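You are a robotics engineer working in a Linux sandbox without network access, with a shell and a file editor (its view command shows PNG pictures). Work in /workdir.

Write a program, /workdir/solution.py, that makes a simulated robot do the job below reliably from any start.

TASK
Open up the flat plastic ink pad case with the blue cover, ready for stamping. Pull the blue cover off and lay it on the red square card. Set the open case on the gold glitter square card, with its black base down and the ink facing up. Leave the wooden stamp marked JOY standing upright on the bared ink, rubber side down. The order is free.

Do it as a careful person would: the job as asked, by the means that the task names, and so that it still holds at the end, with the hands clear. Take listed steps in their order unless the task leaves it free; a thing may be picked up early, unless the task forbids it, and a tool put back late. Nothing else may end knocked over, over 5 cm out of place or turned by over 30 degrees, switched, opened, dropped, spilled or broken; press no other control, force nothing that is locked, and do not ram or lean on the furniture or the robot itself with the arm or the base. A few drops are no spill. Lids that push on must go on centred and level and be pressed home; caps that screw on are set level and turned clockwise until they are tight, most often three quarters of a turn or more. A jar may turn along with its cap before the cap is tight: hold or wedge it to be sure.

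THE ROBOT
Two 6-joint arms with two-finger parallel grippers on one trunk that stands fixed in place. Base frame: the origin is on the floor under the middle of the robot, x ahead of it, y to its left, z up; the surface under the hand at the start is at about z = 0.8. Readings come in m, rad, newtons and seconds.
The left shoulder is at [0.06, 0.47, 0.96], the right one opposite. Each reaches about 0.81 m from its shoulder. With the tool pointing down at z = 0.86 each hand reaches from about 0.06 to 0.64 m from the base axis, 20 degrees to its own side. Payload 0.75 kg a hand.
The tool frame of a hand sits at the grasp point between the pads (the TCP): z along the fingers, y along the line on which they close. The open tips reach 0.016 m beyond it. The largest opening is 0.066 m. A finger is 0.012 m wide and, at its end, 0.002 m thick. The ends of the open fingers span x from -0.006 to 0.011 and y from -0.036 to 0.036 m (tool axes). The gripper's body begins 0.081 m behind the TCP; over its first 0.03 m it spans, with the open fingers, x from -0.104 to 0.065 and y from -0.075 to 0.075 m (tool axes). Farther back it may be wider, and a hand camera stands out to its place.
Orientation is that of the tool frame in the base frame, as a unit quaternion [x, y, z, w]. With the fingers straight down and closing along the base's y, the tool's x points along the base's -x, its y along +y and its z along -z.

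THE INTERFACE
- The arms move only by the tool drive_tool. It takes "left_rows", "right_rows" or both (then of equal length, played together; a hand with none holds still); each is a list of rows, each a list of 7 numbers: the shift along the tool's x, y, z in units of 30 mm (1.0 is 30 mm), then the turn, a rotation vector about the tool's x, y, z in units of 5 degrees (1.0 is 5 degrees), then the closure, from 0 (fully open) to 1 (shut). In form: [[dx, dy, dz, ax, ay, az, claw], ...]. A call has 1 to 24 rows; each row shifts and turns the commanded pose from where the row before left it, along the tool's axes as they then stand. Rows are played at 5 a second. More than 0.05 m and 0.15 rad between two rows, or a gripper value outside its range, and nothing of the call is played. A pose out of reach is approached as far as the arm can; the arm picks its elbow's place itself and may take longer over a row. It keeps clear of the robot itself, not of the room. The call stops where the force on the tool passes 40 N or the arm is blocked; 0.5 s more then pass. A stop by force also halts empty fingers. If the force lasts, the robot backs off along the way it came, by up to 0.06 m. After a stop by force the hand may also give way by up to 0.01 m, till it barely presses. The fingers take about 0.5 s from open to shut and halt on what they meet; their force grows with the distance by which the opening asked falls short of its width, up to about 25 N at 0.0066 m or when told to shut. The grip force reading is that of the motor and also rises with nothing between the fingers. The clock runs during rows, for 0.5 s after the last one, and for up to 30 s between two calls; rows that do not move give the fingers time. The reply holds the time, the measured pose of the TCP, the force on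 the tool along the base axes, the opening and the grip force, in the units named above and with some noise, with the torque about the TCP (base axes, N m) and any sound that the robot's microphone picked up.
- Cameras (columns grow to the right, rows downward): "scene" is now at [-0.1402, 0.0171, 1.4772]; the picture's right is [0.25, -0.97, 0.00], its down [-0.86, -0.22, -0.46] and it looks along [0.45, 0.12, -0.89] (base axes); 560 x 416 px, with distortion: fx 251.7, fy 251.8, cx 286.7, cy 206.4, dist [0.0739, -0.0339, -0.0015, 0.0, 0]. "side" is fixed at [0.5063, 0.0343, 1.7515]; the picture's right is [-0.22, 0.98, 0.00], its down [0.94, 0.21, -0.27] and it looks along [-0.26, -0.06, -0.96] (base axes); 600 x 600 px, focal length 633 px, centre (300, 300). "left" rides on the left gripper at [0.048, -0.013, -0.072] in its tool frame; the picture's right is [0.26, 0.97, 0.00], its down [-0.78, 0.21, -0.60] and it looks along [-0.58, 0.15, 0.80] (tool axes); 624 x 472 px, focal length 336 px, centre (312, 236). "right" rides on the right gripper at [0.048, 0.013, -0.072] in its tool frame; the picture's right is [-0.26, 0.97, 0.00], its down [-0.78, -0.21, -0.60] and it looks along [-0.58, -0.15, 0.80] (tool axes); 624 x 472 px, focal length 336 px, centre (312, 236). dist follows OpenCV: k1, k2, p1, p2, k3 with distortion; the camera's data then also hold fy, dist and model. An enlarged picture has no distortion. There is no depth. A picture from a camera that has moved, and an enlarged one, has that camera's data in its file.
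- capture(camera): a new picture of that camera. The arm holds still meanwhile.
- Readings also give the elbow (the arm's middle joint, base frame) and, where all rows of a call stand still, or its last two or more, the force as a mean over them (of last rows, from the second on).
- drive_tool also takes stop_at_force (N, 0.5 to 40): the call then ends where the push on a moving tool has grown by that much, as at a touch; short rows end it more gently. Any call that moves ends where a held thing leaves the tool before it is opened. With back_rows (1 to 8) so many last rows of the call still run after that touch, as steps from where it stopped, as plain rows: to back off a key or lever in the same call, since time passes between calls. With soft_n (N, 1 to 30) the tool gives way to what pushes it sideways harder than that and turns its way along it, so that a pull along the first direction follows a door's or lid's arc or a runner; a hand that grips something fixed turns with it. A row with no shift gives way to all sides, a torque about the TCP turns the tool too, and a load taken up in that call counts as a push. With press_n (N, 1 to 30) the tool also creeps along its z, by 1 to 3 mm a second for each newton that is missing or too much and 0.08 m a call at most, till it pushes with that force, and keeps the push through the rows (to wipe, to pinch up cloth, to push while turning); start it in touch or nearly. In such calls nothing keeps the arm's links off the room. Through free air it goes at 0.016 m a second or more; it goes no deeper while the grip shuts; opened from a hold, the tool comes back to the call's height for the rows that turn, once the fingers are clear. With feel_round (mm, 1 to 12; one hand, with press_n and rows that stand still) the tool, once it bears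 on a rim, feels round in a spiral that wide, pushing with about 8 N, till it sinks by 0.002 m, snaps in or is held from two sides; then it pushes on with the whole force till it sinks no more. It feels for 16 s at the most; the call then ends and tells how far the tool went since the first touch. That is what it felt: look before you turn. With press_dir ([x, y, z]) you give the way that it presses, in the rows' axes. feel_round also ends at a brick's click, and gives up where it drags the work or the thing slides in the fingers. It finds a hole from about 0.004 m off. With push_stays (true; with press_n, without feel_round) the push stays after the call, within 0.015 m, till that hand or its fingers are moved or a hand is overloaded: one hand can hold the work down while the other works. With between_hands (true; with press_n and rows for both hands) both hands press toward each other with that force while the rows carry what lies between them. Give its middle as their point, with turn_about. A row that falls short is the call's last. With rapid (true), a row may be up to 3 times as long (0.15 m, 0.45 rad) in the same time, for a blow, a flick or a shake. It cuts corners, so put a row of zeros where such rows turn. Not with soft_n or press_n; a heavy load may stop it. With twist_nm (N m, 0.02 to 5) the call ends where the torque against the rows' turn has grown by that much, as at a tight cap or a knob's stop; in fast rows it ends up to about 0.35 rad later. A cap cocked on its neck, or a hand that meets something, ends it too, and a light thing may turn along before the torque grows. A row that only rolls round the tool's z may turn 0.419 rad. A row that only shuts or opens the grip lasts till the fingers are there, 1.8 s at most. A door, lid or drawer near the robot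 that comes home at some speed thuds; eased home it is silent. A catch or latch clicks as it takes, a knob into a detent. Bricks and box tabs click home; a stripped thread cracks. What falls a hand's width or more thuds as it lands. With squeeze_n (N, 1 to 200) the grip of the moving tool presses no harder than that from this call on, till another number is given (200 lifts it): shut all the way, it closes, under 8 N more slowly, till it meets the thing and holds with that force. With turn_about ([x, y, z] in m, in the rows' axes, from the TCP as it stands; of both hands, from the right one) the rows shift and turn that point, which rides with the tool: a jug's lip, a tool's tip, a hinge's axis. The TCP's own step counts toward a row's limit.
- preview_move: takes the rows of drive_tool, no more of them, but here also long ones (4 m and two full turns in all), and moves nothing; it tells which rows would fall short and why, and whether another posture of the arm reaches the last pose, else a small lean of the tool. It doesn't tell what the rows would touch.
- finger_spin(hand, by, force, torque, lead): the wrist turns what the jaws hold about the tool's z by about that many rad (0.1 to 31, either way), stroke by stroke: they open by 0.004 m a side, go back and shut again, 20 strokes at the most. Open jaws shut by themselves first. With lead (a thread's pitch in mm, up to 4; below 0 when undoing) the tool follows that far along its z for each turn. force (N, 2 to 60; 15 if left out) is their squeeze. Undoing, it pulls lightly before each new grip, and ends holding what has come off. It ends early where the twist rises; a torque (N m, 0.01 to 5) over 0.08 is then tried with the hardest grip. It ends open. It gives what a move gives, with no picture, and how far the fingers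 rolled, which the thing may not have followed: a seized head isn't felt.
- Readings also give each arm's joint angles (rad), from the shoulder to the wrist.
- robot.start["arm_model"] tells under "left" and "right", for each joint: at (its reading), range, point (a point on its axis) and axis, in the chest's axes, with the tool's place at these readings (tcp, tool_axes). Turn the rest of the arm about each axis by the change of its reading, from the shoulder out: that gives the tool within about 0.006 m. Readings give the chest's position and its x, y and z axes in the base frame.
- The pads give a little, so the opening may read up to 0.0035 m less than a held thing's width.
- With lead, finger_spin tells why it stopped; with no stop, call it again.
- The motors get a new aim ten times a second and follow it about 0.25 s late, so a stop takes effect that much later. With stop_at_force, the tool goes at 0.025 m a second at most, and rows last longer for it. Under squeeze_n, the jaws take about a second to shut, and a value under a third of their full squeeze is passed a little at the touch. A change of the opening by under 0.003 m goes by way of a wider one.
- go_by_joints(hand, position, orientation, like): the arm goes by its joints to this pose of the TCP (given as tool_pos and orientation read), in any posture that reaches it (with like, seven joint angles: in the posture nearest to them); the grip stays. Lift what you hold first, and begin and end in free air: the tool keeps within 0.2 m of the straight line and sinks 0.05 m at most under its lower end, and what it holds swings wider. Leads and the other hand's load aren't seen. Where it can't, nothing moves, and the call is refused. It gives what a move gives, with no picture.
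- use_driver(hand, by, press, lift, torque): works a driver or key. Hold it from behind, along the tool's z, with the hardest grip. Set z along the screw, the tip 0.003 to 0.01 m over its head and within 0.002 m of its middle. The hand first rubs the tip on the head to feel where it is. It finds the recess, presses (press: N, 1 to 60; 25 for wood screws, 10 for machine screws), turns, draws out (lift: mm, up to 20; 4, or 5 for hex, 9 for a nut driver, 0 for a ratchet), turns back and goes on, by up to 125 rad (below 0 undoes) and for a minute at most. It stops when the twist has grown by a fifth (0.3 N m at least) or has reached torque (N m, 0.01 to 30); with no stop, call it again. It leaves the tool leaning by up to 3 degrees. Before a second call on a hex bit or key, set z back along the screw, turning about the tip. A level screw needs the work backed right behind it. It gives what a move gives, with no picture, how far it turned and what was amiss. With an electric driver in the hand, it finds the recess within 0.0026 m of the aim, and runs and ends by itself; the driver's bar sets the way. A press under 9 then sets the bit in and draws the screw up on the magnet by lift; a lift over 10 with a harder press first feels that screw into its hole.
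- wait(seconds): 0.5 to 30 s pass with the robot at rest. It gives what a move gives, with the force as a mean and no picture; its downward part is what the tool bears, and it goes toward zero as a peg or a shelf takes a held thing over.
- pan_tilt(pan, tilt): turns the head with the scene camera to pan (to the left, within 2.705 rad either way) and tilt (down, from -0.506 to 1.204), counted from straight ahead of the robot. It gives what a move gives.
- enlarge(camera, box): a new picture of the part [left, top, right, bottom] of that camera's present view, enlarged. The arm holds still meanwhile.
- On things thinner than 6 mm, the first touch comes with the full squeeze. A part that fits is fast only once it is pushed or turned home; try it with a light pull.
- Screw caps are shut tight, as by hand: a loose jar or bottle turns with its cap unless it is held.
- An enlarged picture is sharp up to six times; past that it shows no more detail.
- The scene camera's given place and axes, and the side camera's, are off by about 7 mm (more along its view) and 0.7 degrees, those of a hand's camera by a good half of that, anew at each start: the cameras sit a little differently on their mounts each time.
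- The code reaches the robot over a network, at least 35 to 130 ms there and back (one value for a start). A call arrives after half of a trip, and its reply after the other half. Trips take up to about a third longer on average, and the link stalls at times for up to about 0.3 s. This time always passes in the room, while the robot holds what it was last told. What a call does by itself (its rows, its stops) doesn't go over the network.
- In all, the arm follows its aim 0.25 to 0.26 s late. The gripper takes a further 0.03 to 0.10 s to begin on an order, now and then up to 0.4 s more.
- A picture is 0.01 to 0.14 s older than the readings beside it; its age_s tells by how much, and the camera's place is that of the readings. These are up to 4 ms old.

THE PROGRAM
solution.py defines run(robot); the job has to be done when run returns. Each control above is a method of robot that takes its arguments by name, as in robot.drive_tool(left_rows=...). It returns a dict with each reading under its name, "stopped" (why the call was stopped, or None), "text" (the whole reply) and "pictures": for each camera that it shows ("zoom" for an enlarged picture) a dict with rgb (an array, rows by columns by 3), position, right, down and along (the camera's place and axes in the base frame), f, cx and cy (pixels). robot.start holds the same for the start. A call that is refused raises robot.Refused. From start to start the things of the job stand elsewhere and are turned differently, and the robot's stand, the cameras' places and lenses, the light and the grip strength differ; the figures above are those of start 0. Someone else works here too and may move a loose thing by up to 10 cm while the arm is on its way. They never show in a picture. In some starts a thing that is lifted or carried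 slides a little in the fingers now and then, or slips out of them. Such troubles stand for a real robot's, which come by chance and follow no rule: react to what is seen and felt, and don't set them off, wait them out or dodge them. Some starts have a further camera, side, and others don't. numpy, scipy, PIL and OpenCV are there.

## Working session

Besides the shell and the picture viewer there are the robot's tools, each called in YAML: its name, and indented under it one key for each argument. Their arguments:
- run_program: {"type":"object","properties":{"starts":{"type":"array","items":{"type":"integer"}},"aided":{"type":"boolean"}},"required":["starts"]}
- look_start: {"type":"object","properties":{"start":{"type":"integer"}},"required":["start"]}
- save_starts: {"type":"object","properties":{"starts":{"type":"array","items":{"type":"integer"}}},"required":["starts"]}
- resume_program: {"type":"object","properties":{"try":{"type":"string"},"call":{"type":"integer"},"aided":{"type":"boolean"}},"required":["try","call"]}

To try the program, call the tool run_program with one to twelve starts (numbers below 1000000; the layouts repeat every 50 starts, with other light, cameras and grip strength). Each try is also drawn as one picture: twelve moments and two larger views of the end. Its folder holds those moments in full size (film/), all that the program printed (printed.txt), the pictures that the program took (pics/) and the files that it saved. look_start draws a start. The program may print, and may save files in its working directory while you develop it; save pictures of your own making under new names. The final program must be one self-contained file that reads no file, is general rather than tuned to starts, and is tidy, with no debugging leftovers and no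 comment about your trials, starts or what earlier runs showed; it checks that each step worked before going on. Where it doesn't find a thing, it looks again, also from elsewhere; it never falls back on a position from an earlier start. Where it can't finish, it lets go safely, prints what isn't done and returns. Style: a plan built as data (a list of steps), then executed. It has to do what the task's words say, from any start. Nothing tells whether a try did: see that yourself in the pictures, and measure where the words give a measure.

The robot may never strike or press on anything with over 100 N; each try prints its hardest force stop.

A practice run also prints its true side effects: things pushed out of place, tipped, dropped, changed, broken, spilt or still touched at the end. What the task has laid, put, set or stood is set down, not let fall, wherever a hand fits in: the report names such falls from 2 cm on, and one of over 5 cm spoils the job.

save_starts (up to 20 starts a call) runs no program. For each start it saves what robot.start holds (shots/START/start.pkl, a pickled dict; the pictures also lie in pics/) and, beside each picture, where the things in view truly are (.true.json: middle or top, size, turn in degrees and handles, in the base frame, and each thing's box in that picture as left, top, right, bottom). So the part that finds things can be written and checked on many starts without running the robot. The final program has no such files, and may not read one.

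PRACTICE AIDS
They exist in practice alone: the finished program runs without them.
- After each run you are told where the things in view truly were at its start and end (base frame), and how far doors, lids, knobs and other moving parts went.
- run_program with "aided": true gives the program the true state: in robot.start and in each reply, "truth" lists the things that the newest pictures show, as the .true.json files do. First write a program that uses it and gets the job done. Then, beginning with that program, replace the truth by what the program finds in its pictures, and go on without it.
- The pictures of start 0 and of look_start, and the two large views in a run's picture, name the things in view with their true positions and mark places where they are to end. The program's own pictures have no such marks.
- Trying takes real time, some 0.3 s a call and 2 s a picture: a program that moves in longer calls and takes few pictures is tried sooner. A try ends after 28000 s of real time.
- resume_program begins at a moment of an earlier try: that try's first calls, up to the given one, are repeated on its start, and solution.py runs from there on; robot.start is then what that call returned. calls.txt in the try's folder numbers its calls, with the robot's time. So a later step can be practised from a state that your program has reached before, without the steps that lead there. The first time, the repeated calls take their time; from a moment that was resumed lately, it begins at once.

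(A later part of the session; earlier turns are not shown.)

View /tmp/check_a.png

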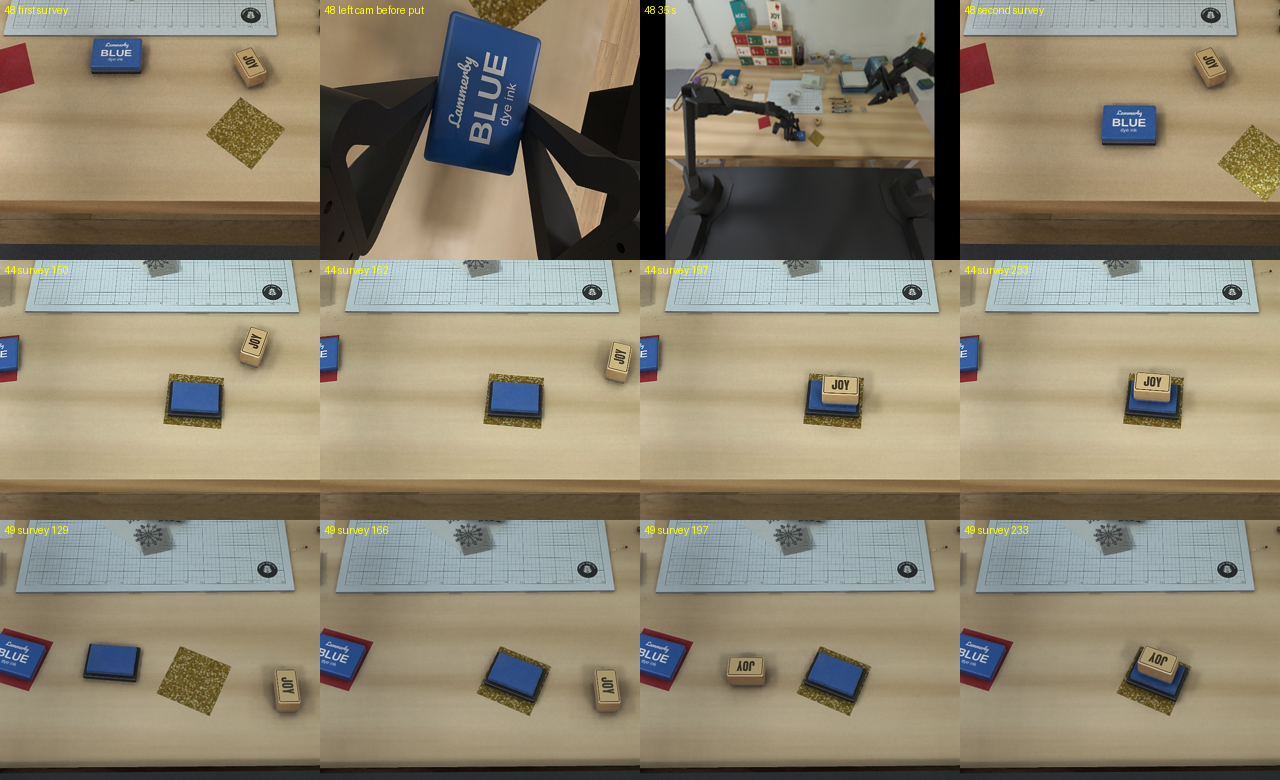

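View /tmp/check_b.png

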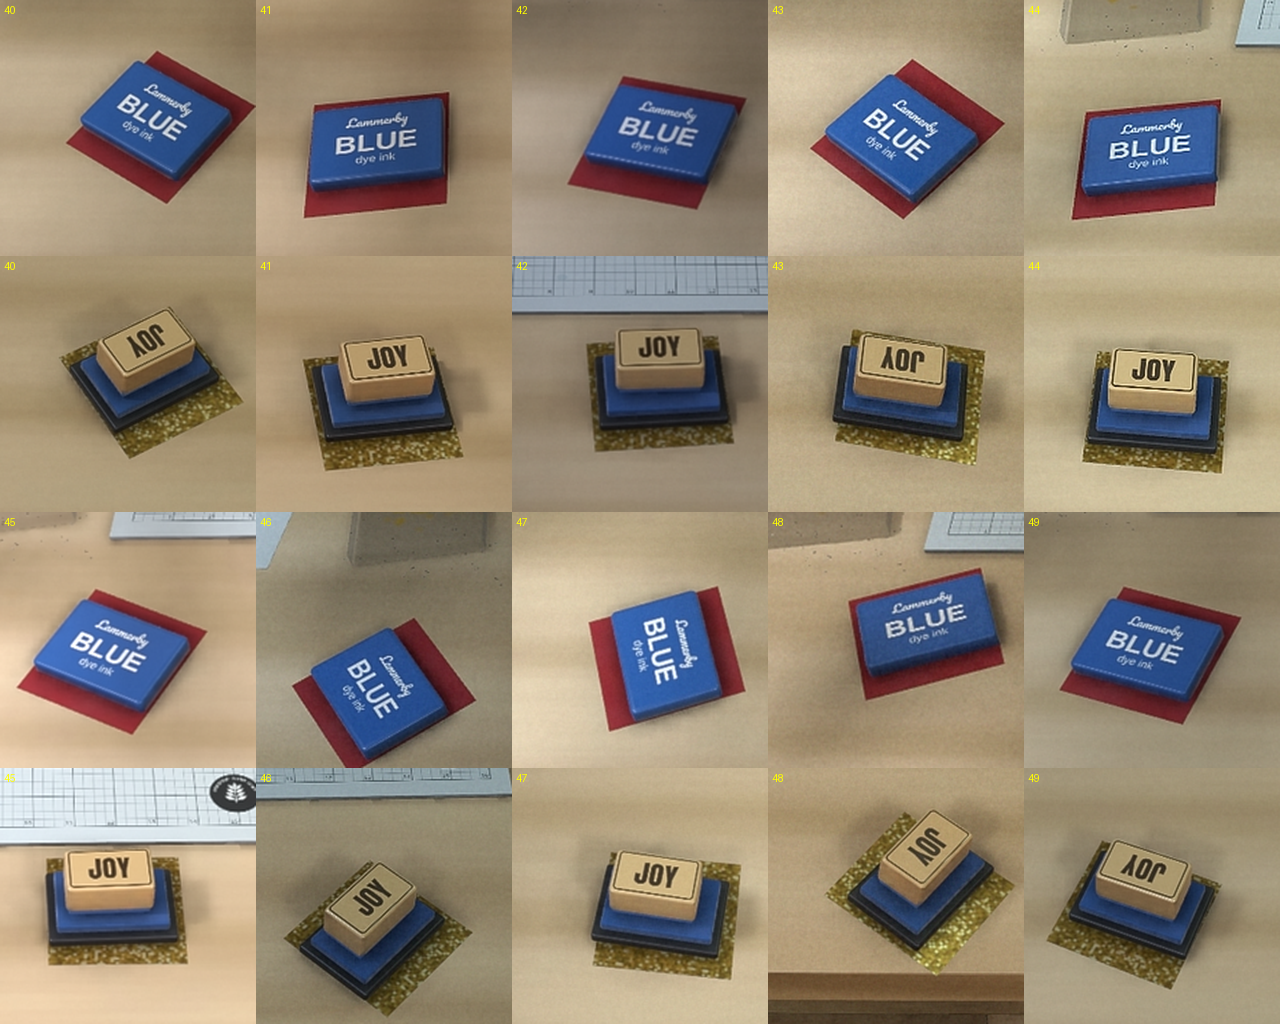

